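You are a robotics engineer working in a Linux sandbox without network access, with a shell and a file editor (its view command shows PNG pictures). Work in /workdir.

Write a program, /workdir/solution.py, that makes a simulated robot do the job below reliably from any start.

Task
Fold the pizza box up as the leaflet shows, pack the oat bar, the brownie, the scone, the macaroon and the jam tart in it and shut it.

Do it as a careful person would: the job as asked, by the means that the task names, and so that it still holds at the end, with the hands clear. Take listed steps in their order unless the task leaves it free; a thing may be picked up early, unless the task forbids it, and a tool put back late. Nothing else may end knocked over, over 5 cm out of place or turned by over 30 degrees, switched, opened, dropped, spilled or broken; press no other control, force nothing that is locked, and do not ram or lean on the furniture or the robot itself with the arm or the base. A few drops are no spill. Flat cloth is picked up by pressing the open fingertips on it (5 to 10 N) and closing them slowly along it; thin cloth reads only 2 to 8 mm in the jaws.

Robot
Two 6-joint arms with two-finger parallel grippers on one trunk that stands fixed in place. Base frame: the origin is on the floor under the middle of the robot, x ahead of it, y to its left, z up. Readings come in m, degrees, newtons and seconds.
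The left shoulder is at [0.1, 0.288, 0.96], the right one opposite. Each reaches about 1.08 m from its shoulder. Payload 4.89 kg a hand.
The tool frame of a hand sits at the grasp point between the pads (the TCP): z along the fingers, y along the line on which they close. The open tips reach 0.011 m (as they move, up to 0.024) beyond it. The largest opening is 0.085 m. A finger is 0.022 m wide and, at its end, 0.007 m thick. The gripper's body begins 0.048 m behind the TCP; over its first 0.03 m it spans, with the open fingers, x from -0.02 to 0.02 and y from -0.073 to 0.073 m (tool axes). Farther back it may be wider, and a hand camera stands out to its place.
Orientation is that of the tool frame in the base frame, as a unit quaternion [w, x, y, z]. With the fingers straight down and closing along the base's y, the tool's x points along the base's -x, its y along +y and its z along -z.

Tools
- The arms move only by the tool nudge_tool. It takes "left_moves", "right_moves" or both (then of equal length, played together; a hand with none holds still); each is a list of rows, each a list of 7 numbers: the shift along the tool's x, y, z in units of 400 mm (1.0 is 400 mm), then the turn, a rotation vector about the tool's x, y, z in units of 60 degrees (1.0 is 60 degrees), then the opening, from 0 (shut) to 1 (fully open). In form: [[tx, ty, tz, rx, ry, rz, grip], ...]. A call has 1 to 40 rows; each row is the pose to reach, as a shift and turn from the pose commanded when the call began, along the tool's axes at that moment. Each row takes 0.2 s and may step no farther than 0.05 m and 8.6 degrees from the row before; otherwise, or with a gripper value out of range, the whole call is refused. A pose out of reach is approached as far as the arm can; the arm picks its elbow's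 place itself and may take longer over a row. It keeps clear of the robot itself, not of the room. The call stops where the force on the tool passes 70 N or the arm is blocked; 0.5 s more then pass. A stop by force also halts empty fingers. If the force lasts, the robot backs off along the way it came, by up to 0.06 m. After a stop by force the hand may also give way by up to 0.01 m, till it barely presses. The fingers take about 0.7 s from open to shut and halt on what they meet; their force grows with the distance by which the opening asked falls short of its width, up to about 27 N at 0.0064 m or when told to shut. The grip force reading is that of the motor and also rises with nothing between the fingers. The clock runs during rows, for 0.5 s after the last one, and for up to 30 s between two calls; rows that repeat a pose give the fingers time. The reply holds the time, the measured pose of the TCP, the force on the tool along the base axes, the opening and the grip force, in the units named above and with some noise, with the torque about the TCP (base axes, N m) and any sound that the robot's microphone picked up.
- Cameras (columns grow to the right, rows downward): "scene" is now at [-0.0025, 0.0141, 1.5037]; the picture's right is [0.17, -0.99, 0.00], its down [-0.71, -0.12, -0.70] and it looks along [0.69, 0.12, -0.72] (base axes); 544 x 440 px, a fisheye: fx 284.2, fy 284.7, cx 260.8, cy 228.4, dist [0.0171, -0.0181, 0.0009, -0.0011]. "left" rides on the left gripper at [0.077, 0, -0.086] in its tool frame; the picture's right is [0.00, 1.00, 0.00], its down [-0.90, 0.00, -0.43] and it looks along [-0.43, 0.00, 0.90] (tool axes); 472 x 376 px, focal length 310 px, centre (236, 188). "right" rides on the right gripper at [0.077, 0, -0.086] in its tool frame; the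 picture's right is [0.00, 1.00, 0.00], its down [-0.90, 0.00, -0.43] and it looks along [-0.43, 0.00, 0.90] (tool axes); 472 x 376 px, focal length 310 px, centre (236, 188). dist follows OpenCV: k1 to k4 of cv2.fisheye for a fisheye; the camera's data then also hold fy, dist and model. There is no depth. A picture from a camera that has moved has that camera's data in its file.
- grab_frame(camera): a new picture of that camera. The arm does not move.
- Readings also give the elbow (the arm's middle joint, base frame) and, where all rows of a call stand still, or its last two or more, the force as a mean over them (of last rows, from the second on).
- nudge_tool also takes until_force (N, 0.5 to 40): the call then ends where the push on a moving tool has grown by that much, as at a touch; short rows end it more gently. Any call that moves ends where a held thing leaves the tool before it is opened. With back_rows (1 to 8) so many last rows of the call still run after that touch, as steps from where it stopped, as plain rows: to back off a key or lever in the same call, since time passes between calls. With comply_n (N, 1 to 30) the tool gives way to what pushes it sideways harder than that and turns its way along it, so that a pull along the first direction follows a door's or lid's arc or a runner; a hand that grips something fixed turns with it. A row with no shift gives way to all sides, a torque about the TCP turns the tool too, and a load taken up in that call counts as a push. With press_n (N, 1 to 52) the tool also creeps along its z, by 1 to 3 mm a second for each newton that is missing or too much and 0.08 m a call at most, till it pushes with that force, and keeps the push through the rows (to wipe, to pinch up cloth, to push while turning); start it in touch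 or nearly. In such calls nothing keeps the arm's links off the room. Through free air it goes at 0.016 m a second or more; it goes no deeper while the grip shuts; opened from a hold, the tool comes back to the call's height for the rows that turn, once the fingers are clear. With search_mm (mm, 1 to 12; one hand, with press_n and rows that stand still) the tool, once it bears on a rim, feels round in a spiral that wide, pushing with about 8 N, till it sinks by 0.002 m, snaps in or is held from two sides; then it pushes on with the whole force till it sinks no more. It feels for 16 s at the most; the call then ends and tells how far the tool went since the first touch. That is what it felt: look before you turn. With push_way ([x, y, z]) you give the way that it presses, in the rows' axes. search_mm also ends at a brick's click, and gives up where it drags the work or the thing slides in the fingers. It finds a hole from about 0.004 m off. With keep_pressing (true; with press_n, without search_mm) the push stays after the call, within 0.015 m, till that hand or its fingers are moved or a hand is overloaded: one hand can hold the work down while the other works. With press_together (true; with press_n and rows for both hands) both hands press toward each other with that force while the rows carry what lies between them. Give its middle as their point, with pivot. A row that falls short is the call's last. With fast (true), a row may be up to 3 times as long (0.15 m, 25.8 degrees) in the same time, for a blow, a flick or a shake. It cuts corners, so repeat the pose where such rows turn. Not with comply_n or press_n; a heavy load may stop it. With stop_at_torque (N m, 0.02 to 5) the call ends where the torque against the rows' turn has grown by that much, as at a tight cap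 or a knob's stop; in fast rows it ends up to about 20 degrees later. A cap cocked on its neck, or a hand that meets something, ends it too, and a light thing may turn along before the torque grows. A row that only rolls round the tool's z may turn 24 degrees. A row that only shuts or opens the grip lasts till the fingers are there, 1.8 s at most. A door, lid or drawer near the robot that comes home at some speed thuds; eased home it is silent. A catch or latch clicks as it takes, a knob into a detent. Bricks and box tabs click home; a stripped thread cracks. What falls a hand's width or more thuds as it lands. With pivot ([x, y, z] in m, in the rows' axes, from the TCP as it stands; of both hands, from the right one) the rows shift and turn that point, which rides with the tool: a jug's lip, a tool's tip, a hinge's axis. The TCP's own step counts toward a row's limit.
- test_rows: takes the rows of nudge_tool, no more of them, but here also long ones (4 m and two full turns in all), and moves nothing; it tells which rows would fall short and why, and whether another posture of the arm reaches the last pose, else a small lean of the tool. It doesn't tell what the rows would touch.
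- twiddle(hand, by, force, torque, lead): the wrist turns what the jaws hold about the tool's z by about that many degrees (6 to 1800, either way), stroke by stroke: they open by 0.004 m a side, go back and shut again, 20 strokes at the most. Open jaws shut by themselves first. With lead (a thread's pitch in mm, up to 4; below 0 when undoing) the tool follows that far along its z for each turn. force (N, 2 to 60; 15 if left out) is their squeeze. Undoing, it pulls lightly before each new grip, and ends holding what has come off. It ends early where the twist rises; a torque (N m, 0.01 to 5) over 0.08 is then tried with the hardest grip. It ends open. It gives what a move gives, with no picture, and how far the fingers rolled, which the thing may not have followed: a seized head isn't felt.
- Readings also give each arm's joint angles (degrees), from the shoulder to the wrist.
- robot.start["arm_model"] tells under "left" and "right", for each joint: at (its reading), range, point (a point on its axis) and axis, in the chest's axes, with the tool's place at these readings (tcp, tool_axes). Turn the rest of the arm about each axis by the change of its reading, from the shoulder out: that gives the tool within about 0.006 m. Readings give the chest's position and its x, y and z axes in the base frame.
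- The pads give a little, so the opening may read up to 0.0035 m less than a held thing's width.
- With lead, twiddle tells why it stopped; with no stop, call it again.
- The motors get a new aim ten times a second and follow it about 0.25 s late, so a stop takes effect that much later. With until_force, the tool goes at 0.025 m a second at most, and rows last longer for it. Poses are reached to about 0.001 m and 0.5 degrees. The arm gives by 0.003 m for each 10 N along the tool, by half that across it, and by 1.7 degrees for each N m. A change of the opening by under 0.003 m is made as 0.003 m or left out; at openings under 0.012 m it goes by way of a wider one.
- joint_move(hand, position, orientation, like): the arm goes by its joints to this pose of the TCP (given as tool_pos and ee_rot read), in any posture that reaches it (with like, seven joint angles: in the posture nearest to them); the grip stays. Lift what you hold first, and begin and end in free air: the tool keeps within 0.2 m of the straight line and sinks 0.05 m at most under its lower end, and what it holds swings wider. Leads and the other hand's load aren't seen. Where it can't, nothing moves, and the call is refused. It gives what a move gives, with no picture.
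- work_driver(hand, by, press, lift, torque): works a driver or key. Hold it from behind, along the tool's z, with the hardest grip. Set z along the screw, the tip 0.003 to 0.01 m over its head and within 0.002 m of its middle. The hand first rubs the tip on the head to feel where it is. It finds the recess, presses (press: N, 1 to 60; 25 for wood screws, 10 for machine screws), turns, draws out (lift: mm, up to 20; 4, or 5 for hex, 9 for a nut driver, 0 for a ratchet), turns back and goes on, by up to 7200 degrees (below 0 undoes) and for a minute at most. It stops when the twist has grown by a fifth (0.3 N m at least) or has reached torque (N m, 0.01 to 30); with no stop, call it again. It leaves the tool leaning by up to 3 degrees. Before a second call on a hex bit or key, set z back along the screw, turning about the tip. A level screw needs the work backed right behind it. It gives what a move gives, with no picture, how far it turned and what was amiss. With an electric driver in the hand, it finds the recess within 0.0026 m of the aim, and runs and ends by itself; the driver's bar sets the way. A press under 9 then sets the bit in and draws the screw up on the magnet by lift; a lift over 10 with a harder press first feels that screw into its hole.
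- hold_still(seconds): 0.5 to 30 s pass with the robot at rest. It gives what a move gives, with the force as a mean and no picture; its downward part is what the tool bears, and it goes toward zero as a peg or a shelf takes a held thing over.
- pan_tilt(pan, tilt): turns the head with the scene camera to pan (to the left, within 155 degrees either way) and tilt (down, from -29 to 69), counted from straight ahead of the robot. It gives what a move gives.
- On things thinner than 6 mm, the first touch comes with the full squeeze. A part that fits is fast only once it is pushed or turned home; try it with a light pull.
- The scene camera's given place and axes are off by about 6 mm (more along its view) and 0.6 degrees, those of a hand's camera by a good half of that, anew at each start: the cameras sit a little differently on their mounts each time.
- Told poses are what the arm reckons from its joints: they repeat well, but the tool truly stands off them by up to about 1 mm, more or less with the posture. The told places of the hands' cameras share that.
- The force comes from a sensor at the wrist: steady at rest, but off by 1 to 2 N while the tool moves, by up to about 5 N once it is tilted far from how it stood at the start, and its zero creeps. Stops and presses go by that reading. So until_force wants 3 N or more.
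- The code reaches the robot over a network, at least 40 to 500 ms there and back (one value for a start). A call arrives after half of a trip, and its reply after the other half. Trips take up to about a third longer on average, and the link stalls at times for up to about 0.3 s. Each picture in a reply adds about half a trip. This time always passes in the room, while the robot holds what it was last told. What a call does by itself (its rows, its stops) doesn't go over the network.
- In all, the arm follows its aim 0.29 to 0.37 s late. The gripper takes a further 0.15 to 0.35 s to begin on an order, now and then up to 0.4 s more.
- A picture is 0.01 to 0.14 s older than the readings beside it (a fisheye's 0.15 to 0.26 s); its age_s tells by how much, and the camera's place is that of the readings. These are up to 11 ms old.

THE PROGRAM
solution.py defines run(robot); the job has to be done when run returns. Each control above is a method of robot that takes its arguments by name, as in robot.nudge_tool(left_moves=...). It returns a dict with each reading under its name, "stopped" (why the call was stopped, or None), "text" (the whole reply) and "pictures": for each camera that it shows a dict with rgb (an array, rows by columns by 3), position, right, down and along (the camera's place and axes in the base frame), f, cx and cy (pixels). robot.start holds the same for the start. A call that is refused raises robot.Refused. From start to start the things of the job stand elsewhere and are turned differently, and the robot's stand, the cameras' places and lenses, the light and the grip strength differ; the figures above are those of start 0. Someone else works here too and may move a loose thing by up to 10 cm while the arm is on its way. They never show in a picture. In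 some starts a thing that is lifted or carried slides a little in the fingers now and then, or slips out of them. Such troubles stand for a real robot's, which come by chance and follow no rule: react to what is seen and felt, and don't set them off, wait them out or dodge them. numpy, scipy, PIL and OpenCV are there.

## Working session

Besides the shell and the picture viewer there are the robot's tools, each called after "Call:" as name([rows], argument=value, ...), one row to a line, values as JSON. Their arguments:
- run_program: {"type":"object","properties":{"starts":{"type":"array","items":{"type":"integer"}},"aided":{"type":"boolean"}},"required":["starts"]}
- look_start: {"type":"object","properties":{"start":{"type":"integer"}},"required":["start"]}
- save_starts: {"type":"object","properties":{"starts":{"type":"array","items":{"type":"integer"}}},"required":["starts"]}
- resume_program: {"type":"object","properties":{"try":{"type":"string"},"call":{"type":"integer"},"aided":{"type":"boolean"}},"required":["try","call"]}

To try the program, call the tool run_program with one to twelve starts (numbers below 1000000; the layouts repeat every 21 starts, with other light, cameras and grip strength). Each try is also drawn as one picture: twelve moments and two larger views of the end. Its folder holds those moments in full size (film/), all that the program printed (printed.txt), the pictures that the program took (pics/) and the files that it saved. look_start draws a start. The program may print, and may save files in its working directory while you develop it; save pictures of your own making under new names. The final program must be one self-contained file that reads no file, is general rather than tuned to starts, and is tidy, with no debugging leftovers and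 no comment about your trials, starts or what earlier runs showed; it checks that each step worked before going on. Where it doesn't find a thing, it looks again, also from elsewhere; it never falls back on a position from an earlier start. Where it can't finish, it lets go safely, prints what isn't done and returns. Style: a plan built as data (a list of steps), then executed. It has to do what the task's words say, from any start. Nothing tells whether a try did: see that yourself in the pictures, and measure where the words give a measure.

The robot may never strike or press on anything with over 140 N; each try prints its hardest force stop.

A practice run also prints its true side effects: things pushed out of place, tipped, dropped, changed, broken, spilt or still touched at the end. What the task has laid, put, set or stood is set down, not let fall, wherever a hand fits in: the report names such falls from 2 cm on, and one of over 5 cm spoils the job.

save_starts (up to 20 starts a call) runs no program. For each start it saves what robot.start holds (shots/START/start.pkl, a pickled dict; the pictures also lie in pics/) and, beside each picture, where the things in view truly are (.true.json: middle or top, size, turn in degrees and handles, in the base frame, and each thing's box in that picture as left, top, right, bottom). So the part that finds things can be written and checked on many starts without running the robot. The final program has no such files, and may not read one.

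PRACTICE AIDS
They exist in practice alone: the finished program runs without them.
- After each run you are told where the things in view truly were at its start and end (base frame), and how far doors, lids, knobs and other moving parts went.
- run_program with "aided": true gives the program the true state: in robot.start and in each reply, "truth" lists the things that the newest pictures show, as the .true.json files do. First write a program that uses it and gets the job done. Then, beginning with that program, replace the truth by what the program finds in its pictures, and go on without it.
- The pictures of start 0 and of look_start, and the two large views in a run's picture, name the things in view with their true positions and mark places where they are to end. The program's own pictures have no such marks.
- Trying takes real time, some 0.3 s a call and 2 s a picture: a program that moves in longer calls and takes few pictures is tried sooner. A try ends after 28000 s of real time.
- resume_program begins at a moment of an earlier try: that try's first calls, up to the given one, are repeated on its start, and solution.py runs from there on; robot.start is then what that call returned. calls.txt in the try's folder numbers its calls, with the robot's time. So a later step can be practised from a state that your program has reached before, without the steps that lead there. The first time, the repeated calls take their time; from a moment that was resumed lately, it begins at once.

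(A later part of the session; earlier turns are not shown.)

```bash
cd /workdir && ls src tools && wc -l src/*.py && cat build.sh final.sh
```

```text
src:
a_core.py
b_model.py
b_sight.py
c_motion.py
d_fold.py
dev.py
e_lid.py
exp.py
exp2.py
f_pack.py
g_plan.py
res.py

tools:
all.sh
base.py
c1.py
cam.py
d1.py
dent.py
dn.py
e1.py
f1.py
kin.py
lg.py
lib.py
m1.py
m2.py
mock.py
mont.py
ortho1.py
ov.py
p1.py
p2.py
p3.py
pdata.py
resume.py
s1.py
show.py
sub.py
sum.py
t1.py
v1.py
   353 src/a_core.py
   117 src/b_model.py
   339 src/b_sight.py
   526 src/c_motion.py
   304 src/d_fold.py
    96 src/dev.py
   296 src/e_lid.py
    17 src/exp.py
    26 src/exp2.py
   395 src/f_pack.py
    82 src/g_plan.py
    20 src/res.py
  2571 total
#!/bin/sh
cd /workdir/src; cat a_core.py b_model.py b_sight.py c_motion.py d_fold.py e_lid.py f_pack.py g_plan.py dev.py $1 > ../solution.py; python3 -m py_compile ../solution.py
#!/bin/sh
# builds the program without the development aids
cd /workdir/src; cat a_core.py b_model.py b_sight.py c_motion.py d_fold.py e_lid.py f_pack.py g_plan.py | grep -vE '^\s*(note|say|probe|probe_pastries)\(' > ${1:-../solution.py}; python3 -m py_compile ${1:-../solution.py}
```

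```bash
cd /workdir && cat src/b_sight.py
```

```text
# ---------------------------------------------------------------- pictures

class View:
    """A picture, its camera, and the balls of the arms that may hide things from it."""

    def __init__(self, name, picture, arms, mount):
        self.name, self.lens, self.arms = name, picture, arms
        self.shape = np.array(picture["rgb"].shape[:2])
        self.white = None
        self.mount(mount)

    def rgb(self):
        return cv2.GaussianBlur(np.asarray(self.lens["rgb"], np.float32), (0, 0), 0.6)

    def palest(self):
        """The colour of the palest things in view; its cast is read from those that are not overexposed."""
        rgb = self.rgb[::4, ::4].reshape(-1, 3)
        unclipped = rgb[rgb.max(1) < 245]
        bright, cast = (np.median(part[part[:, 2] >= np.percentile(part[:, 2], rank)], 0)
                        for part, rank in ((rgb, 90), (unclipped, 96)))
        return cast * bright.sum() / cast.sum()

    def shades(self):
        return np.dstack([tint(self.rgb) / 0.09, np.log(self.rgb[..., 1] + 8) / 0.4])

    def looks(self):
        """Hue and the log of colourfulness, which glare leaves alone, the log of brightness, and the grain."""
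        r, g, b = cv2.split((cv2.GaussianBlur(self.rgb, (0, 0), 0.8) + 4) / (np.float32(self.white) + 4))
        blue = np.log(self.rgb[..., 2] + 4)
        grain = cv2.GaussianBlur(np.minimum(np.abs(blue - cv2.GaussianBlur(blue, (0, 0), 2.5)), 0.08), (0, 0), 2)
        return np.dstack([np.degrees(np.arctan2(g - b, r - g)), np.log(np.hypot(g - b, r - g) + 1e-4), np.log(g), grain])

    def mount(self, error):
        """Correct the camera's told place by a shift and a turn in its own axes, and by its arm's level offset."""
        told = np.stack([self.lens[key] for key in ("right", "down", "along")], 1)
        self.place = self.lens["position"] + told @ error[:3] + (*error[6:], 0)
        self.R = told @ cv2.Rodrigues(np.array(error[3:6]))[0]

    def pixels(self, points):
        seen, lens = (points - self.place) @ self.R, self.lens
        if lens.get("model") == "fisheye":
            aside = np.hypot(seen[..., 0], seen[..., 1]) + 1e-9
            angle = np.arctan2(aside, seen[..., 2])
            scale = angle * np.polyval([*lens["dist"][::-1], 1], angle ** 2) / aside
        else:
            scale = 1 / np.maximum(seen[..., 2], 1e-3)
        return seen[..., :2] * scale[..., None] * [lens["f"], lens.get("fy", lens["f"])] + [lens["cx"], lens["cy"]]

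    def at(self, pixels, layers=None):
        flat = pixels.reshape(len(pixels), -1, 2).astype(np.float32)
        layers = self.rgb if layers is None else layers
        return cv2.remap(layers, flat, None, cv2.INTER_LINEAR).reshape(pixels.shape[:-1] + layers.shape[2:])

    def sees(self, points):
        pixels = self.pixels(points)
        inside = ((pixels > 3) & (pixels < self.shape[::-1] - 4)).all(-1)
        return inside & in_sight(self.place, self.R[:, 2], points, self.arms)


def in_sight(eye, along, points, arms):
    """Whether points lie ahead of an eye with no ball of the arms in between."""
    rays = (points - eye).astype(np.float32)
    length = np.linalg.norm(rays, axis=-1)
    rays /= length[..., None]
    free = rays @ along > 0.55
    for *centre, radius in arms:
        to = centre - eye
        if to @ to > (radius + 0.02) ** 2:
            ahead = rays @ to
            free &= (ahead < math.sqrt(to @ to - (radius * 1.1) ** 2)) | (ahead > length)
    return free


def grid(centre, x, half, pitch):
    """Points of a level raster: rows run along x, columns to its left."""
    rows, columns = (np.arange(-round(h / pitch), round(h / pitch) + 1) * pitch for h in half)
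    return centre + rows[:, None, None] * x + columns[None, :, None] * cross(Z, x)


def tint(rgb):
    """How much more red than green and green than blue a colour has, whatever its brightness."""
    return -np.diff(np.log(rgb + 8), axis=-1)


def stencil(polygons, shape):
    mask = np.zeros(shape, np.uint8)
    for polygon in polygons:
        cv2.fillConvexPoly(mask, cv2.convexHull(np.round(np.clip(polygon, -3e3, 3e3) * 16).astype(np.int32)), 1, shift=4)
    return mask


def grown(mask, cells):
    size = 2 * abs(cells) + 1
    change = cv2.dilate if cells > 0 else cv2.erode
    return change(mask.astype(np.uint8), cv2.getStructuringElement(cv2.MORPH_ELLIPSE, (size, size))) > 0


def shadows(carton, eye):
    """Each panel as it covers the table when seen from the eye."""
    return [eye + (c - eye) * ((carton.centre[2] - eye[2]) / (c[:, 2:] - eye[2])) for c in map(carton.corners, PANELS)]


def covered(carton, eye, points):
    """The cells of a raster that the carton covers."""
    steps = np.stack([points[0, 1] - points[0, 0], points[1, 0] - points[0, 0]], 1)
    return stencil([(c - points[0, 0]) @ steps / (steps[:, 0] @ steps[:, 0]) for c in shadows(carton, eye)], points.shape[:2])


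# ---------------------------------------------------------------- finding the carton

def search_carton(view, guess, reach, turns):
    """The place within reach of a guess where the carton's outline covers card and has none around it, with a score."""
    pitch = 0.005
    points = grid(guess.centre, X, (reach + 0.43, reach + 0.43), pitch)
    rgb, seen = view.at(view.pixels(points)), view.sees(points)
    brightness = np.percentile(rgb[seen][:, 1], 85) if seen.any() else 1.0
    card = (np.clip((rgb[..., 1] - rgb[..., 2]) / brightness, 0, 0.3) - 0.13) * seen
    patch, best = grid(guess.centre, X, (0.43, 0.43), pitch), (-1.0, guess)
    for yaw in guess.yaw + turns:
        inside = covered(guess.placed(guess.centre, yaw), view.place, patch) > 0
        ring = grown(inside, 6) & ~inside
        weights = inside / inside.sum() - ring / ring.sum()
        scores = cv2.matchTemplate(card.astype(np.float32), weights.astype(np.float32), cv2.TM_CCORR)
        row, column = np.unravel_index(scores.argmax(), scores.shape)
        if scores[row, column] > best[0]:
            best = (scores[row, column], guess.placed(points[row + len(patch) // 2, column + len(patch) // 2], yaw))
    return best


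def outline_marks():
    """Points along the panels' edges, except at the tabs: panel, place (along, away) and the edge's direction."""
    marks = []
    for k, panel in enumerate(PANELS.values()):
        corners = np.array(panel.outline)
        for a, b in zip(corners, np.roll(corners, -1, 0)):
            length = np.linalg.norm(b - a)
            count = int(length / 0.006)
            marks += [(k, *(a + (b - a) * t / count), *(b - a) / length) for t in range(1, count)]
    return np.array([mark for mark in marks if mark[0] != list(PANELS).index("inner wall") or not 0.032 < abs(mark[1]) < 0.07])


MARKS = outline_marks()


def marks_of(marks, names):
    """Which marks lie on these panels or on those that hang from them."""
    return np.isin(marks[:, 0], [list(PANELS).index(n) for name in names for n in with_children(name)])


def mark_places(carton, marks):
    """Each mark's place, the direction of its edge and the normal of its panel."""
    point, along, away, face = np.array([carton.plate(name) for name in PANELS])[marks[:, 0].astype(int)].transpose(1, 0, 2)
    return point + marks[:, 1:2] * along + marks[:, 2:3] * away, marks[:, 3:4] * along + marks[:, 4:5] * away, face


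def contour(carton, view):
    """The marks on the carton's contour in a view, which face of the card shows there, and the contour's normals."""
    faces = [[carton.corners(name) + s * CARD / 2 * carton.plate(name)[3] for s in (-1, 1)] for name in PANELS]
    mask = stencil([2 * view.pixels(np.vstack(both)) for both in faces], 2 * view.shape)
    points, edge, face = mark_places(carton, MARKS)
    pixels = view.pixels(points)
    normals = (view.pixels(points + 0.001 * edge) - pixels) @ [[0, 1], [-1, 0]]
    normals /= np.linalg.norm(normals, axis=1)[:, None] + 1e-9
    thickness = view.pixels(points + CARD / 2 * face) - pixels
    found = []
    for normal in (normals, -normals):
        side = np.sign((thickness * normal).sum(1))
        probes = (pixels + side[:, None] * thickness)[:, None] + normal[:, None] * np.array([-4, 1.2, 3, 6])[:, None]
        filled = cv2.remap(mask, 2 * probes.astype(np.float32), None, cv2.INTER_NEAREST)
        found.append(np.c_[MARKS, side, normal][(filled == [1, 0, 0, 0]).all(1) & view.sees(points)])
    return np.vstack(found)


def contour_pixels(carton, view, marks):
    points, _, face = mark_places(carton, marks)
    return view.pixels(points + marks[:, 5:6] * face * CARD / 2)


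def card_edges(view, pixels, normals, reach):
    """How far along each normal the card gives way to the table; nan where it doesn't."""
    steps = np.arange(-reach - 2.5, reach + 3, 0.5)
    rgb = view.at(pixels[:, None] + steps[:, None] * normals[:, None])
    brown = rgb[..., 0] - rgb[..., 2]
    hue = tint(rgb).sum(-1)
    inner, outer = np.s_[:, :-10], np.s_[:, 10:]
    likely = (hue[inner] - hue[outer] > 0.25) & (rgb[..., 2][outer] > 1.15 * rgb[..., 2][inner])
    fall = (brown[:, 3:-7] - brown[:, 7:-3]) / (np.maximum(brown[inner], 0) + 10)
    best = (fall * likely * (1 - 0.3 * np.abs(steps[5:-5]) / reach)).argmax(1)
    rows = np.arange(len(pixels))
    window = brown[rows[:, None], best[:, None] + np.arange(11)]
    share = np.clip((window - window[:, -1:]) / np.maximum(window[:, :1] - window[:, -1:], 1), 0, 1)
    return np.where(likely[rows, best] & (fall[rows, best] > 0.15), steps[best] + 0.5 * share.sum(1) - 0.25, np.nan)


def fit_carton(carton, views, play, mounts=None, height_play=1e-6):
    """Fit the carton's contour to the views. play tells how far panels may be off, in degrees. If mounts are
    given, they are fitted too. Returns the carton and, for each view, the marks it should show and which it does."""
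    names, cameras = list(play), sorted({view.name for view in views}) if mounts else []
    spread = [0.02, 0.02, height_play, 3.0, *play.values()]
    for camera in cameras:
        spread += [0.006] * 3 + [0.008] * 3 + [1e-6] * 2 if camera == "scene" else [0.003] * 3 + [0.005] * 3 + [0.0012] * 2
    spread = np.array(spread)

    def model(state):
        values = state * spread
        for view in views if mounts else ():
            mounts[view.name] = values[4 + len(names):].reshape(-1, 8)[cameras.index(view.name)]
            view.mount(mounts[view.name])
        bent = {name: carton.angles[name] + change for name, change in zip(names, values[4:])}
        return Carton(carton.centre + values[:3], carton.yaw + values[3], {**carton.angles, **bent})

    state = np.zeros(len(spread))
    for reach in (28, 16, 10, 6, 4, 3):
        now, matches = model(state), []
        for view in views:
            marks = contour(now, view)
            if len(marks):
                pixels = contour_pixels(now, view, marks)
                offsets = card_edges(view, pixels, marks[:, 6:], min(reach, 6) if view.name == "scene" else reach)
                matches.append((view, marks, (pixels * marks[:, 6:]).sum(1) + offsets))
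        if not matches:
            return carton, []

        def misses(state):
            now = model(state)
            return np.concatenate([(contour_pixels(now, view, marks) * marks[:, 6:]).sum(1) - target
                                   for view, marks, target in matches])

        miss = misses(state)
        slopes = np.stack([(misses(state + 0.01 * e) - miss) / 0.01 for e in np.eye(len(state))], 1)
        found, change = np.isfinite(miss), np.zeros(len(state))
        for scale in np.geomspace(reach, reach / 5, 6):
            weights = 0.5 / (1 + ((miss[found] + slopes[found] @ change) / scale) ** 2) ** 2
            weighted = slopes[found].T * weights
            change = -np.linalg.solve(weighted @ slopes[found] + np.eye(len(state)), weighted @ miss[found] + state)
        state = state + change
    good = np.split(np.abs(np.nan_to_num(misses(state), nan=9)) < 1.5, np.cumsum([len(m[1]) for m in matches]))
    return model(state), [(view, marks, hits) for (view, marks, _), hits in zip(matches, good)]


# ---------------------------------------------------------------- finding the table and the board

class Table(NamedTuple):
    """The table top: its front edge's right end, the level direction away from that edge, its length and depth."""
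    corner: np.ndarray
    inward: np.ndarray
    length: float
    depth: float

    @property
    def R(self):
        return np.stack([self.inward, cross(Z, self.inward), Z], 1)

    def local(self, points):
        return (points - self.corner) @ self.R

    def block(self, low, high):
        low, high = np.array(low), np.array(high)
        return Block(self.corner + self.R @ (low + high) / 2, self.R, (high - low) / 2)


def bare_table(view, carton, points):
    """The cells of a raster that look like the table around the carton."""
    rgb, seen = view.at(view.pixels(points)), view.sees(points)
    card = covered(carton, view.place, points)
    around = rgb[grown(card, 10) & ~grown(card, 3) & seen]
    around = around[around[:, 2] >= np.median(around[:, 2])]
    colour = np.median(around, 0)
    off = np.abs(tint(cv2.blur(rgb, (3, 3))) - tint(colour))
    return grown(grown(seen & (off < [0.065, 0.11]).all(-1) & (rgb[..., 1] > 0.62 * colour[1]), -1), 1), card, seen


def find_table(view, carton):
    pitch = 0.004
    points = grid(carton.centre, carton.x, (0.6, 0.9), pitch)
    bare, card, seen = bare_table(view, carton, points)
    rim = points[1:][bare[1:] & ~bare[:-1] & (grown(seen, -3) & ~grown(card, 3))[1:]] - carton.centre
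    best = (0, None)
    for yaw in np.arange(-45, 45, 0.5):
        depth = rim @ swing(carton.x, carton.y, yaw)[0]
        counts = np.convolve(np.histogram(depth, np.arange(-0.4, 0.0, pitch))[0], np.ones(3), "same")
        if counts.max() > best[0]:
            best = (counts.max(), rim[np.abs(depth + 0.4 - (counts.argmax() + 0.5) * pitch) < 0.01])
    if best[0] < 0.15 / pitch:
        raise Failed("the table's edge was not found")
    middle = best[1].mean(0)
    inward = unit(cross(np.linalg.svd(best[1] - middle, full_matrices=False)[2][0], Z))
    inward *= -np.sign(inward @ middle)
    front = Table(carton.centre + middle - inward * pitch / 2, inward, 0.0, 0.0)
    strip = grid(front.corner, inward, (0.016, 0.9), pitch)
    cells = np.rint((strip - points[0, 0]) @ np.stack([carton.x, carton.y], 1) / pitch).astype(int)
    cells = tuple(np.clip(cells[..., k], 0, bare.shape[k] - 1) for k in (0, 1))
    edge = (bare[cells][-1] & ~bare[cells][0]) | card[cells].any(0)
    edge = np.flatnonzero(np.convolve(edge, np.ones(7), "same") == 7)
    if not len(edge):
        raise Failed("the table's ends were not found")
    lacking = max(round(TABLE_LENGTH / pitch) - np.ptp(edge) - 6, 0)
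    hidden = np.r_[~grown(seen, -3)[cells].all(0)[:edge.min() - 4][::-1][:lacking], False].argmin()
    right, left = (np.array([edge.min() - 3 - hidden, edge.max() + 3]) - strip.shape[1] // 2) * pitch
    depth, along, _ = front.local(points[bare]).T
    far = np.percentile(np.r_[0, depth[(along > left - 0.2) & (along < left)]], 99.5)
    table = Table(front.corner + right * front.R[:, 1], inward, left - right, far)
    depth, along, _ = table.local(np.zeros(3))
    if far < 0.2 or depth > -0.2 or not 0 < along < table.length:
        raise Failed("the table was not found in front of the robot")
    return table


def find_leaflet(view, carton, table):
    """The block behind the blank in which the leaflet stands, wide enough for all that hides the wall there."""
    along = np.arange(0.05, table.length - 0.05, 0.005)
    behind = table.corner + np.array([[(table.depth + d, a, 0) for a in along] for d in np.arange(0.02, 0.1, 0.01)]) @ table.R.T
    pink = tint(view.at(view.pixels(behind))) @ [1, -1]
    other = np.median(pink, 0) < np.median(pink[:, -30:]) - 0.06
    other = along[np.convolve(other | ~view.sees(behind).all(0), np.ones(9), "same") > 7]
    foot = max(table.depth - 0.13, *(table.local(carton.corners(name))[:, 0].max() for name in PANELS))
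    right, left = other.min(initial=table.length / 2) - 0.02, other.max(initial=0.1) + 0.02
    return table.block((foot, right, 0), (table.depth, left, 0.32))


def find_board(view, carton, table):
    """The block that the serving board and the pastries on it take up."""
    pitch = 0.004
    points = grid(table.corner + table.R @ (table.depth / 2, table.length / 2, 0) + 0.008 * Z, table.inward,
                  (table.depth / 2 - 0.005, table.length / 2 - 0.005), pitch)
    rgb = view.at(view.pixels(points))
    bare, card, seen = bare_table(view, carton, points)
    colour = np.median(rgb[bare], 0)
    wood = seen & ~grown(card, 2) & (rgb[..., 2] < 0.55 * colour[2]) & (tint(rgb)[..., 0] > tint(colour)[0] + 0.15)
    count, labels, stats, _ = cv2.connectedComponentsWithStats(grown(grown(grown(wood, 2), -5), 3).astype(np.uint8))
    if count < 2 or stats[1:, 4].max() * pitch ** 2 < 0.02:
        raise Failed("the serving board was not found")
    centre, size, yaw = cv2.minAreaRect(points[labels == 1 + stats[1:, 4].argmax()][:, :2].astype(np.float32))
    return Block(np.array([*centre, table.corner[2] + 0.018]), turn(Z, yaw), np.array([*size, 0.036]) / 2 + pitch / 2)
```

```bash
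cd /workdir && cat src/f_pack.py
```

```text
# ---------------------------------------------------------------- packing

class Kind(NamedTuple):
    size: tuple      # length, width, height
    turns: int       # it looks the same every so many degrees
    top: tuple       # the outline that shows from above: its height and size as shares, and how domed it is
    looks: tuple     # within that outline: ranges of hue, colourfulness and brightness, and the least grain
    sure: float      # the least score at which it counts as seen
    slot: tuple      # its place on the box's base
    heading: int     # how its length is turned there, so that the fingers have room beside it
    squeeze: float   # by how much the fingers shut on it: enough to hold it, too little to dent it


PASTRIES = {
    "oat bar": Kind((0.066, 0.036, 0.02), 180, (0.9, 0.97, 0), ((39, 56), (0.26, 0.48), (0.33, 1.05), 0.015), 0.42,
                    (0.0, -0.056), 0, 0.004),
    "brownie": Kind((0.046, 0.046, 0.024), 90, (0.9, 0.925, 0), ((-25, 16), (0.018, 0.08), (0.13, 0.75), 0.018), 0.3,
                    (0.002, -0.006), 90, 0.0038),
    "scone": Kind((0.05, 0.05, 0.025), 30, (0.67, 0.99, 0.3), ((32, 44), (0.21, 0.39), (0.34, 0.95), 0.018), 0.46,
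                  (-0.053, 0.003), 0, 0.0042),
    "macaroon": Kind((0.044, 0.044, 0.026), 30, (0.42, 0.98, 0.9), ((49, 85), (0.15, 0.31), (0.45, 1.1), 0.045), 0.28,
                     (0.055, 0.003), 0, 0.0031),
    "jam tart": Kind((0.049, 0.049, 0.02), 30, (0.9, 0.775, 0), ((-25, 3), (0.08, 0.45), (0.12, 1.15), 0.0), 0.3,
                     (0.0, 0.051), 90, 0.0045),
}
SHADOW = 0.6     # how much of the light is left close under the hand
GREYISH = 0.06   # the colourfulness below which a hue tells less and less
BOARD = 0.01
WOOD = ((18, 30), (0.08, 0.19), (0.2, 0.6), 0.0)


class Pastry(NamedTuple):
    foot: np.ndarray
    yaw: float
    on_edge: bool = False


def shape(name, on_edge):
    """A pastry's kind, with the measures that it has lying flat or standing on a long side."""
    kind = PASTRIES[name]
    length, width, height = kind.size
    standing = kind._replace(size=(length, height, width), turns=180, top=(0.9, 0.97, 0), sure=0.8 * kind.sure)
    return standing if on_edge else kind


def pastry_block(name, pastry):
    kind = shape(name, pastry.on_edge)
    length, width, height = kind.size
    centre = pastry.foot + height / 2 * Z
    if kind.turns < 90:
        return Block(centre, np.eye(3), np.zeros(3), width / 2)
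    return Block(centre, turn(Z, pastry.yaw), np.array([length, width, height]) / 2)


def likeness(view, looks, light=1.0):
    """For each pixel, from 0 to 1: how well its looks keep within these ranges."""
    hue, colourful, bright, grain = looks
    low, high = np.float32([hue, *np.log(np.array([colourful, bright]) * (light, 1)), (grain * light, 1)]).T
    beyond = (view.looks - np.clip(view.looks, low, high)) / np.float32([4, 0.16, 0.2, 0.01])
    beyond[..., 0] *= np.minimum(np.exp(view.looks[..., 1]) / GREYISH, 1) ** 2
    return 1 / (1 + (beyond ** 2).sum(-1))


def top_outline(kind, pastry, eye):
    """Points all over, just inside and just outside the outline that a pastry shows to an eye, seen from its foot."""
    height, size, domed = kind.top
    rays = np.array([swing(X, Y, bearing)[0] for bearing in range(3, 360, 6)])
    halves = np.array(kind.size) * size / 2 + np.array([-0.0018, 0.0018])[:, None, None]
    inside, outside = rays / np.linalg.norm(rays / halves, np.inf if kind.turns >= 90 else 2, axis=2, keepdims=True)
    rings = np.array([inside * np.resize([0.25, 0.45, 0.65, 0.8], (len(rays), 1)), inside, outside])
    facing = cv2.Rodrigues(domed * cross(Z, unit(eye - pastry.foot)))[0]
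    return rings @ (facing @ turn(Z, pastry.yaw)).T + height * kind.size[2] * Z


def fit_pastry(view, kind, alike, foot):
    """The place near a guess where a pastry's outline lies on edges with its looks inside, and how well it does."""
    best = (-1.0, Pastry(foot, 0.0))
    for pitch, reach, yaws in ((0.002, 0.01, np.arange(0, kind.turns, 6)), (0.0005, 0.002, np.arange(-4, 5))):
        guess, best = best[1], (-1.0, None)
        feet = grid(guess.foot, X, (reach, reach), pitch).reshape(-1, 3)
        for yaw in guess.yaw + (yaws if kind.turns >= 90 else np.zeros(1)):
            rings = top_outline(kind, Pastry(foot, yaw), view.place)
            core, inside, outside = (view.pixels(feet[:, None] + ring) for ring in rings)
            change = view.at(inside, view.shades) - view.at(outside, view.shades)
            step = np.linalg.norm(uniform_filter1d(change, 5, axis=1, mode="wrap"), axis=-1)
            support = step / np.hypot(step, 1) * np.sqrt(view.at(inside, alike))
            scores = 0.6 * support.mean(1) + 0.4 * uniform_filter1d(support, 12, mode="wrap").min(1)
            scores *= view.at(core, alike).mean(1) ** 0.7
            if scores.max() > best[0]:
                best = (scores.max(), Pastry(feet[scores.argmax()], yaw))
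    return best


def fit_fallen(view, name, alike, foot):
    """As fit_pastry, for one that may have come to stand on edge, and then lies nearer the eye than it seems to."""
    _, width, height = PASTRIES[name].size
    nearer = 0.8 * (width - height) * (view.place - foot) * [1, 1, 0] / (view.place - foot)[2]
    lying = fit_pastry(view, PASTRIES[name], alike, foot)
    score, standing = fit_pastry(view, shape(name, True), alike, foot + nearer)
    return (score, standing._replace(on_edge=True)) if score > 1.2 * lying[0] else lying


def rate_pastries(view, table, carton, board, fallen):
    """Patches of a view that look like a pastry, each with how well its outline fits; the likeliest first."""
    pitch, top = 0.003, table.corner[2]
    points = grid(table.corner + table.R @ (table.depth / 2, table.length / 2, 0.028), table.inward,
                  (table.depth / 2 + 0.02, table.length / 2), pitch)
    pixels, seen = view.pixels(points), view.sees(points) & (np.linalg.norm(points - view.place, axis=-1) < 0.42)
    radius = np.linalg.norm(grid(np.zeros(3), X, (0.045, 0.045), pitch), axis=-1)
    core, ring = (mask / mask.sum() for mask in (np.maximum(0.027 - np.maximum(radius, 0.015), 0), abs(radius - 0.04) < 0.006))
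    wood = cv2.filter2D(view.at(pixels, likeness(view, WOOD)), -1, ring)
    whole, rated = grown(seen, -6) & (table.local(points)[..., 0] < table.depth - 0.02), []
    for name, kind in PASTRIES.items():
        alike = likeness(view, kind.looks)
        scores = cv2.filter2D(view.at(pixels, alike), -1, core - 0.5 * ring) * whole
        for _ in range(3):
            k = np.unravel_index(scores.argmax(), scores.shape)
            if scores[k] < 0.2:
                break
            on_board = wood[k] > 0.4 or (np.abs((points[k] - board.centre) @ board.R) < board.half)[:2].all()
            floor = top + (CARD if carton.contains(points[k]) else BOARD * on_board)
            ray = points[k] - view.place
            foot = np.array([*(view.place + ray * (floor + 0.8 * kind.size[2] - view.place[2]) / ray[2])[:2], floor])
            score, pastry = fit_fallen(view, name, alike, foot) if name in fallen else fit_pastry(view, kind, alike, foot)
            if shows(view, name, pastry):
                rated.append((score, name, pastry))
            scores[np.linalg.norm(points - points[k], axis=-1) < 0.03] = 0
    return sorted(rated, key=lambda entry: -entry[0])


def shows(view, name, pastry):
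    return view.sees(pastry.foot + top_outline(PASTRIES[name], pastry, view.place)[-1]).mean() > 0.9


def spot_pastries(cell, hand):
    """Bring the pastries' places up to date from where a hand is. Returns those that it sees."""
    view, found = cell.view(hand), {}
    for score, name, pastry in rate_pastries(view, cell.table, cell.carton, cell.fixtures["board"], cell.fallen):
        apart = all(np.linalg.norm(pastry.foot - other.foot) > 0.03 for other in found.values())
        if score > shape(name, pastry.on_edge).sure and apart and name not in found:
            found[name] = pastry
    probe_pastries(cell, found)
    cell.pastries = {name: pastry for name, pastry in cell.pastries.items() if not shows(view, name, pastry)} | found
    return found


def search_from(cell, place):
    """The pastries seen from a fresh viewpoint over a place."""
    for _, option, body in cell.viewpoints(HANDS, np.array([*place[:2], cell.top + 0.02]), 0.3):
        now = cell.rig.aim[option.hand]
        if np.linalg.norm(now.p - option.poses[0].p) > 0.04 or degrees_between(now.R, option.poses[0].R) > 40:
            cell.make_way(option.hand, body)
            cell.travel(option.hand, option.poses[0])
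            return spot_pastries(cell, option.hand)
    return {}


def seek(cell, name):
    """Look for a pastry where it was last, then on the board, in the box and all along the table."""
    table = cell.table
    places = [cell.pastries[name].foot] * 2 if name in cell.pastries else []
    places += [cell.fixtures["board"].centre, cell.carton.centre] * 2
    places += [table.corner + table.R @ (depth, along, 0) for along in np.arange(table.length - 0.18, 0.3, -0.2)
               for depth in (0.12, 0.3)]
    for place in places:
        if name in search_from(cell, place):
            return cell.pastries[name]
    raise Failed(f"the {name} was not found")


def twist(kind, degrees):
    """A turn of a pastry, less what leaves its shape the same."""
    return (degrees + kind.turns / 2) % kind.turns - kind.turns / 2 if kind.turns >= 90 else 0.0


def rim(name, pastry):
    """Points round a pastry at half its height, as balls of no size."""
    kind = PASTRIES[name]
    ring = top_outline(kind._replace(top=(0.5, 1, 0)), pastry, pastry.foot + Z)[1:].mean(0)
    return np.c_[pastry.foot + ring, np.zeros(len(ring))]


def room_to_walls(carton, points):
    return 0.09 - np.abs((points[:, :3] - carton.at(0, -0.003)) @ np.stack([carton.x, carton.y], 1)).max()


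def packed_blocks(cell):
    return [pastry_block(name, Pastry(cell.carton.at(*place), cell.carton.yaw + yaw))
            for name, (place, yaw) in cell.packed.items()]


def free_slots(cell, name):
    """Places in the box that leave a pastry room; the nearest to its own slot first."""
    kind, carton, rated, slots = PASTRIES[name], cell.carton, [], []
    own, blocks = carton.at(*kind.slot, CARD), packed_blocks(cell)
    points = rim(name, Pastry(own, carton.yaw + kind.heading))
    for shift in grid(np.zeros(3), carton.x, (0.12, 0.12), 0.003).reshape(-1, 3):
        moved = points + (*shift, 0)
        room = room_to_walls(carton, moved) - 0.003
        room = room if room < 0 else min(room, block_gap(moved, blocks))
        if room > 0.003:
            rated.append((min(room, 0.006) - 0.3 * np.linalg.norm(shift), own + shift))
    for _, slot in sorted(rated, key=lambda entry: -entry[0]):
        if all(np.linalg.norm(slot - other) > 0.02 for other in slots):
            slots.append(slot)
    return slots[:5]


def transfer(cell, name, pastry, slot, facing, roll, lean, ease, unwind, detour):
    """The cost and the poses of taking a pastry to a slot: above it, round it, the carry, in the slot, above that.
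    On the way the wrist may ease its lean, so that the pastry is set down on one edge first."""
    kind, carton = PASTRIES[name], cell.carton
    lengthwise = roll % kind.turns
    length, width = kind.size[1::-1] if lengthwise else kind.size[:2]
    grip, slot = width / STROKE, slot + length / 2 * math.sin(math.radians(ease)) * Z
    x, y = swing(X, Y, pastry.yaw + roll)
    R = axes(leaning(x, lean), x)
    tips = -R[:, 2] * tip_depth(grip) - 0.006 * math.tan(math.radians(lean)) * x
    offset = tips * [1, 1, 0] + (0.002 + tip_reach(R, -Z, grip)) * Z
    spin = (carton.yaw + kind.heading + facing - pastry.yaw - roll + lengthwise + 180) % 360 - 180
    spin -= unwind * 360 * np.sign(spin)
    stops = np.array([pastry.foot, pastry.foot + detour * level(slot - pastry.foot), slot])
    stops[:, 2] = slot[2] + 0.061
    carry = []
    for t in np.linspace(0, 1, 7):
        share = max(1.5 * t - 0.5, 0) if detour else t
        turned = turn(Z, spin * share) @ turn(y, -math.copysign(ease * share, lean))
        foot = np.array([np.interp(t, (0, 1 / 3 if detour else 0, 1), column) for column in stops.T])
        carry.append(Pose(foot + turned @ offset, turned @ R, grip))
    take = Pose(pastry.foot + offset, R, min(1.0, grip + 0.018 / STROKE))
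    put = Pose(slot + turned @ offset, turned @ R, grip + 0.007 / STROKE)
    cost = 0.0002 * abs(lean) + 0.0005 * ease + 0.00001 * abs(spin) + 0.01 * detour + 0.00002 * lengthwise
    return cost, [take.shifted(0.08 * Z), take, *carry, put, put.shifted(0.085 * Z)]


def things_round(cell, name):
    """The carton and the other pastries."""
    loose = [pastry_block(other, found) for other, found in cell.pastries.items() if other != name and other not in cell.packed]
    return cell.carton.blocks() + packed_blocks(cell) + loose


def go_to_pastry(cell, name, slots):
    """Choose a slot and a way of taking the pastry there, and bring that hand over the pastry."""
    kind, pastry = PASTRIES[name], cell.pastries[name]
    choices = [range(0, 360, min(kind.turns, 90)), (0, -12, 12, -24, 24, -34, 34, -43, 43), (0, 12, 22), (0, 1), (0, 0.15)]
    for slot, facing in itertools.product(slots, range(0, 180, max(kind.turns, 45))):
        with contextlib.suppress(OutOfReach):
            return cell.alone(lambda _, *choice: transfer(cell, name, pastry, *choice),
                              [[slot], (facing, facing + 180), *choices], things_round(cell, name), without=["board"])
    raise OutOfReach(f"the fingers have no room to take the {name} to a free place")


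def lower(rig, hand, pose, **options):
    """Let a hand gently down into a pose. Returns whether it got there, or nearly."""
    rig.move(hand, [pose.shifted(0.034 * Z)], step=0.015, **options)
    rig.move(hand, [pose], step=0.002, until_force=3.5, **options)
    note("down", rig.place(hand) - pose.p, rig.force(hand))
    return rig.place(hand)[2] < pose.p[2] + 0.01


def move_pastry(cell, name, slots):
    """Take a pastry to one of the slots, or back where it was if that goes wrong. Returns the slot."""
    rig, kind, pastry = cell.rig, PASTRIES[name], cell.pastries[name]
    hand, choice, _, _ = go_to_pastry(cell, name, slots)
    view = cell.view(hand)
    score, near = fit_pastry(view, kind, likeness(view, kind.looks, SHADOW), pastry.foot)
    turned = twist(kind, near.yaw - pastry.yaw)
    note("pack", name, hand, choice[1:], round(score, 2), near.foot - pastry.foot, turned)
    if score < 0.9 * kind.sure or np.linalg.norm(near.foot - pastry.foot) > 0.007 or abs(turned) > 10:
        raise Failed(f"the {name} is not where it was")
    pastry = Pastry((pastry.foot + near.foot) / 2, pastry.yaw + turned / 2)
    above, take, *carry, put, _ = transfer(cell, name, pastry, *choice)[1]
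    top = pastry.foot + top_outline(kind, pastry, take.p + take.R @ CAMERA_PLACE)[0]
    held_pixels = view.pixels(top + rig.aim[hand].p - take.p)

    def still_held():
        if not rig.feels_load(hand):
            view = cell.view(hand)
            seen = view.at(held_pixels[None], likeness(view, kind.looks, SHADOW)).mean()
            note("held?", seen)
            if seen < 0.35:
                raise Slipped(f"the {name} is not between the fingers")

    def set_down(pose):
        if not lower(rig, hand, pose, check=still_held):
            raise Failed(f"something is in the way of the {name}")
        rig.grip(hand, pose.grip, dwell=2)
        rig.shift(hand, 0.09 * Z, step=0.02)

    rig.move(hand, [above])
    if not lower(rig, hand, take):
        raise Failed(f"the fingers came down on the {name}")
    rig.grip(hand, carry[0].grip - kind.squeeze / STROKE, dwell=4)
    rig.trail[hand].clear()
    try:
        rig.move(hand, carry[:1], step=0.02, check=still_held)
        still_held()
        rig.move(hand, carry[1:], step=0.02, check=still_held)
        cell.glance("scene")
        probe(cell, hand)
        still_held()
        set_down(put)
    except Slipped:
        cell.fallen[name] = rig.place(hand)
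        raise
    except Failed:
        way_back = [pose for pose in reversed(rig.trail[hand]) if pose.p[2] > carry[0].p[2] - 0.005]
        rig.move(hand, way_back, step=0.02, check=still_held)
        set_down(take)
        raise
    finally:
        rig.trail[hand].clear()
        cell.pastries[name] = Pastry(np.array([*rig.place(hand)[:2], cell.top]), 0.0)
    return choice[0]


def lay_flat(cell, name):
    """Tip a pastry that stands on edge over with a finger: where it has room, and back toward where it fell."""
    pastry, blocks = cell.pastries[name], things_round(cell, name)
    _, width, height = PASTRIES[name].size

    def stroke(_, side, *lean):
        out = side * swing(X, Y, pastry.yaw)[1]
        R, cost = finger_axes(out, *lean)
        pivot, sideways, poses = pastry.foot - out * height / 2, cross(Z, out), []
        for tilt in range(0, 46, 15):
            across, up = swing(out, Z, tilt)
            tips = pivot + height * across + 0.75 * width * up - sideways * (R[:, 2] @ sideways) * tip_depth(0)
            poses.append(Pose(tips + out * tip_reach(R, -out) + Z * tip_reach(R, -Z), R))
        room = block_gap(rim(name, Pastry(pivot - out * width / 2, pastry.yaw)), blocks)
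        cost += 0.005 * (out @ (cell.fallen[name] - pastry.foot) > 0) - 2 * min(room, 0)
        beside = poses[0].shifted(0.008 * out)
        return cost, [beside.shifted(0.06 * Z), beside, *poses, poses[-1].shifted(0.06 * Z)]

    hand, _, _, poses = cell.alone(stroke, [FLIPS, (0, -15), (0, -15, 15, -30, 30), FLIPS], blocks, without=["board"])
    note("tip", name, hand, pastry)
    if cell.rig.move(hand, poses[1:-1], step=0.003, until_force=4):
        raise Failed(f"the {name} does not tip over freely")
    cell.rig.move(hand, poses[-1:], step=0.02)


def seek_lying(cell, name):
    for _ in range(3):
        if not seek(cell, name).on_edge:
            return cell.pastries[name]
        lay_flat(cell, name)
    raise Failed(f"the {name} stays on edge")


def lies_in_box(cell, name, pastry):
    return not pastry.on_edge and room_to_walls(cell.carton, rim(name, pastry)) > -0.005


def stretch(place):
    return min(np.linalg.norm(place - shoulder) for shoulder in SHOULDER.values())


def pack(cell, name):
    """Set a pastry down in a free place in the box, by way of a nearer place on the board if it lies too far for that.
    One that comes to lie elsewhere in the box is put right once, if it can be."""
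    cell.packed.pop(name, None)
    head_view(cell, cell.carton.centre)
    pastry, slots = seek_lying(cell, name), free_slots(cell, name)
    source = pastry.foot
    for attempt in range(3):
        inside = lies_in_box(cell, name, pastry)
        if inside and (attempt > 1 or slots and np.linalg.norm(pastry.foot - slots[0]) < 0.007):
            break
        try:
            slots = [move_pastry(cell, name, slots)]
        except OutOfReach:
            if inside:
                break
            nearer = [place for place in cell.vacated if stretch(place) < stretch(pastry.foot) - 0.03]
            move_pastry(cell, name, sorted(nearer, key=stretch))
        cell.look()
        pastry = seek_lying(cell, name)
    if not lies_in_box(cell, name, pastry):
        raise Failed(f"the {name} does not come to lie in the box")
    carton = cell.carton
    if source[2] > cell.top + CARD + 0.002:
        cell.vacated.append(source)
    cell.packed[name] = (np.stack([carton.x, carton.y, Z]) @ (pastry.foot - carton.centre), pastry.yaw - carton.yaw)


def count_pastries(cell):
    """See each pastry in the box, and pack again any that is not."""
    missing = list(PASTRIES)
    for _ in range(3):
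        found = search_from(cell, cell.carton.centre) if missing else {}
        missing = [name for name in missing if name not in found or not lies_in_box(cell, name, found[name])]
    for name in missing:
        pack(cell, name)
```

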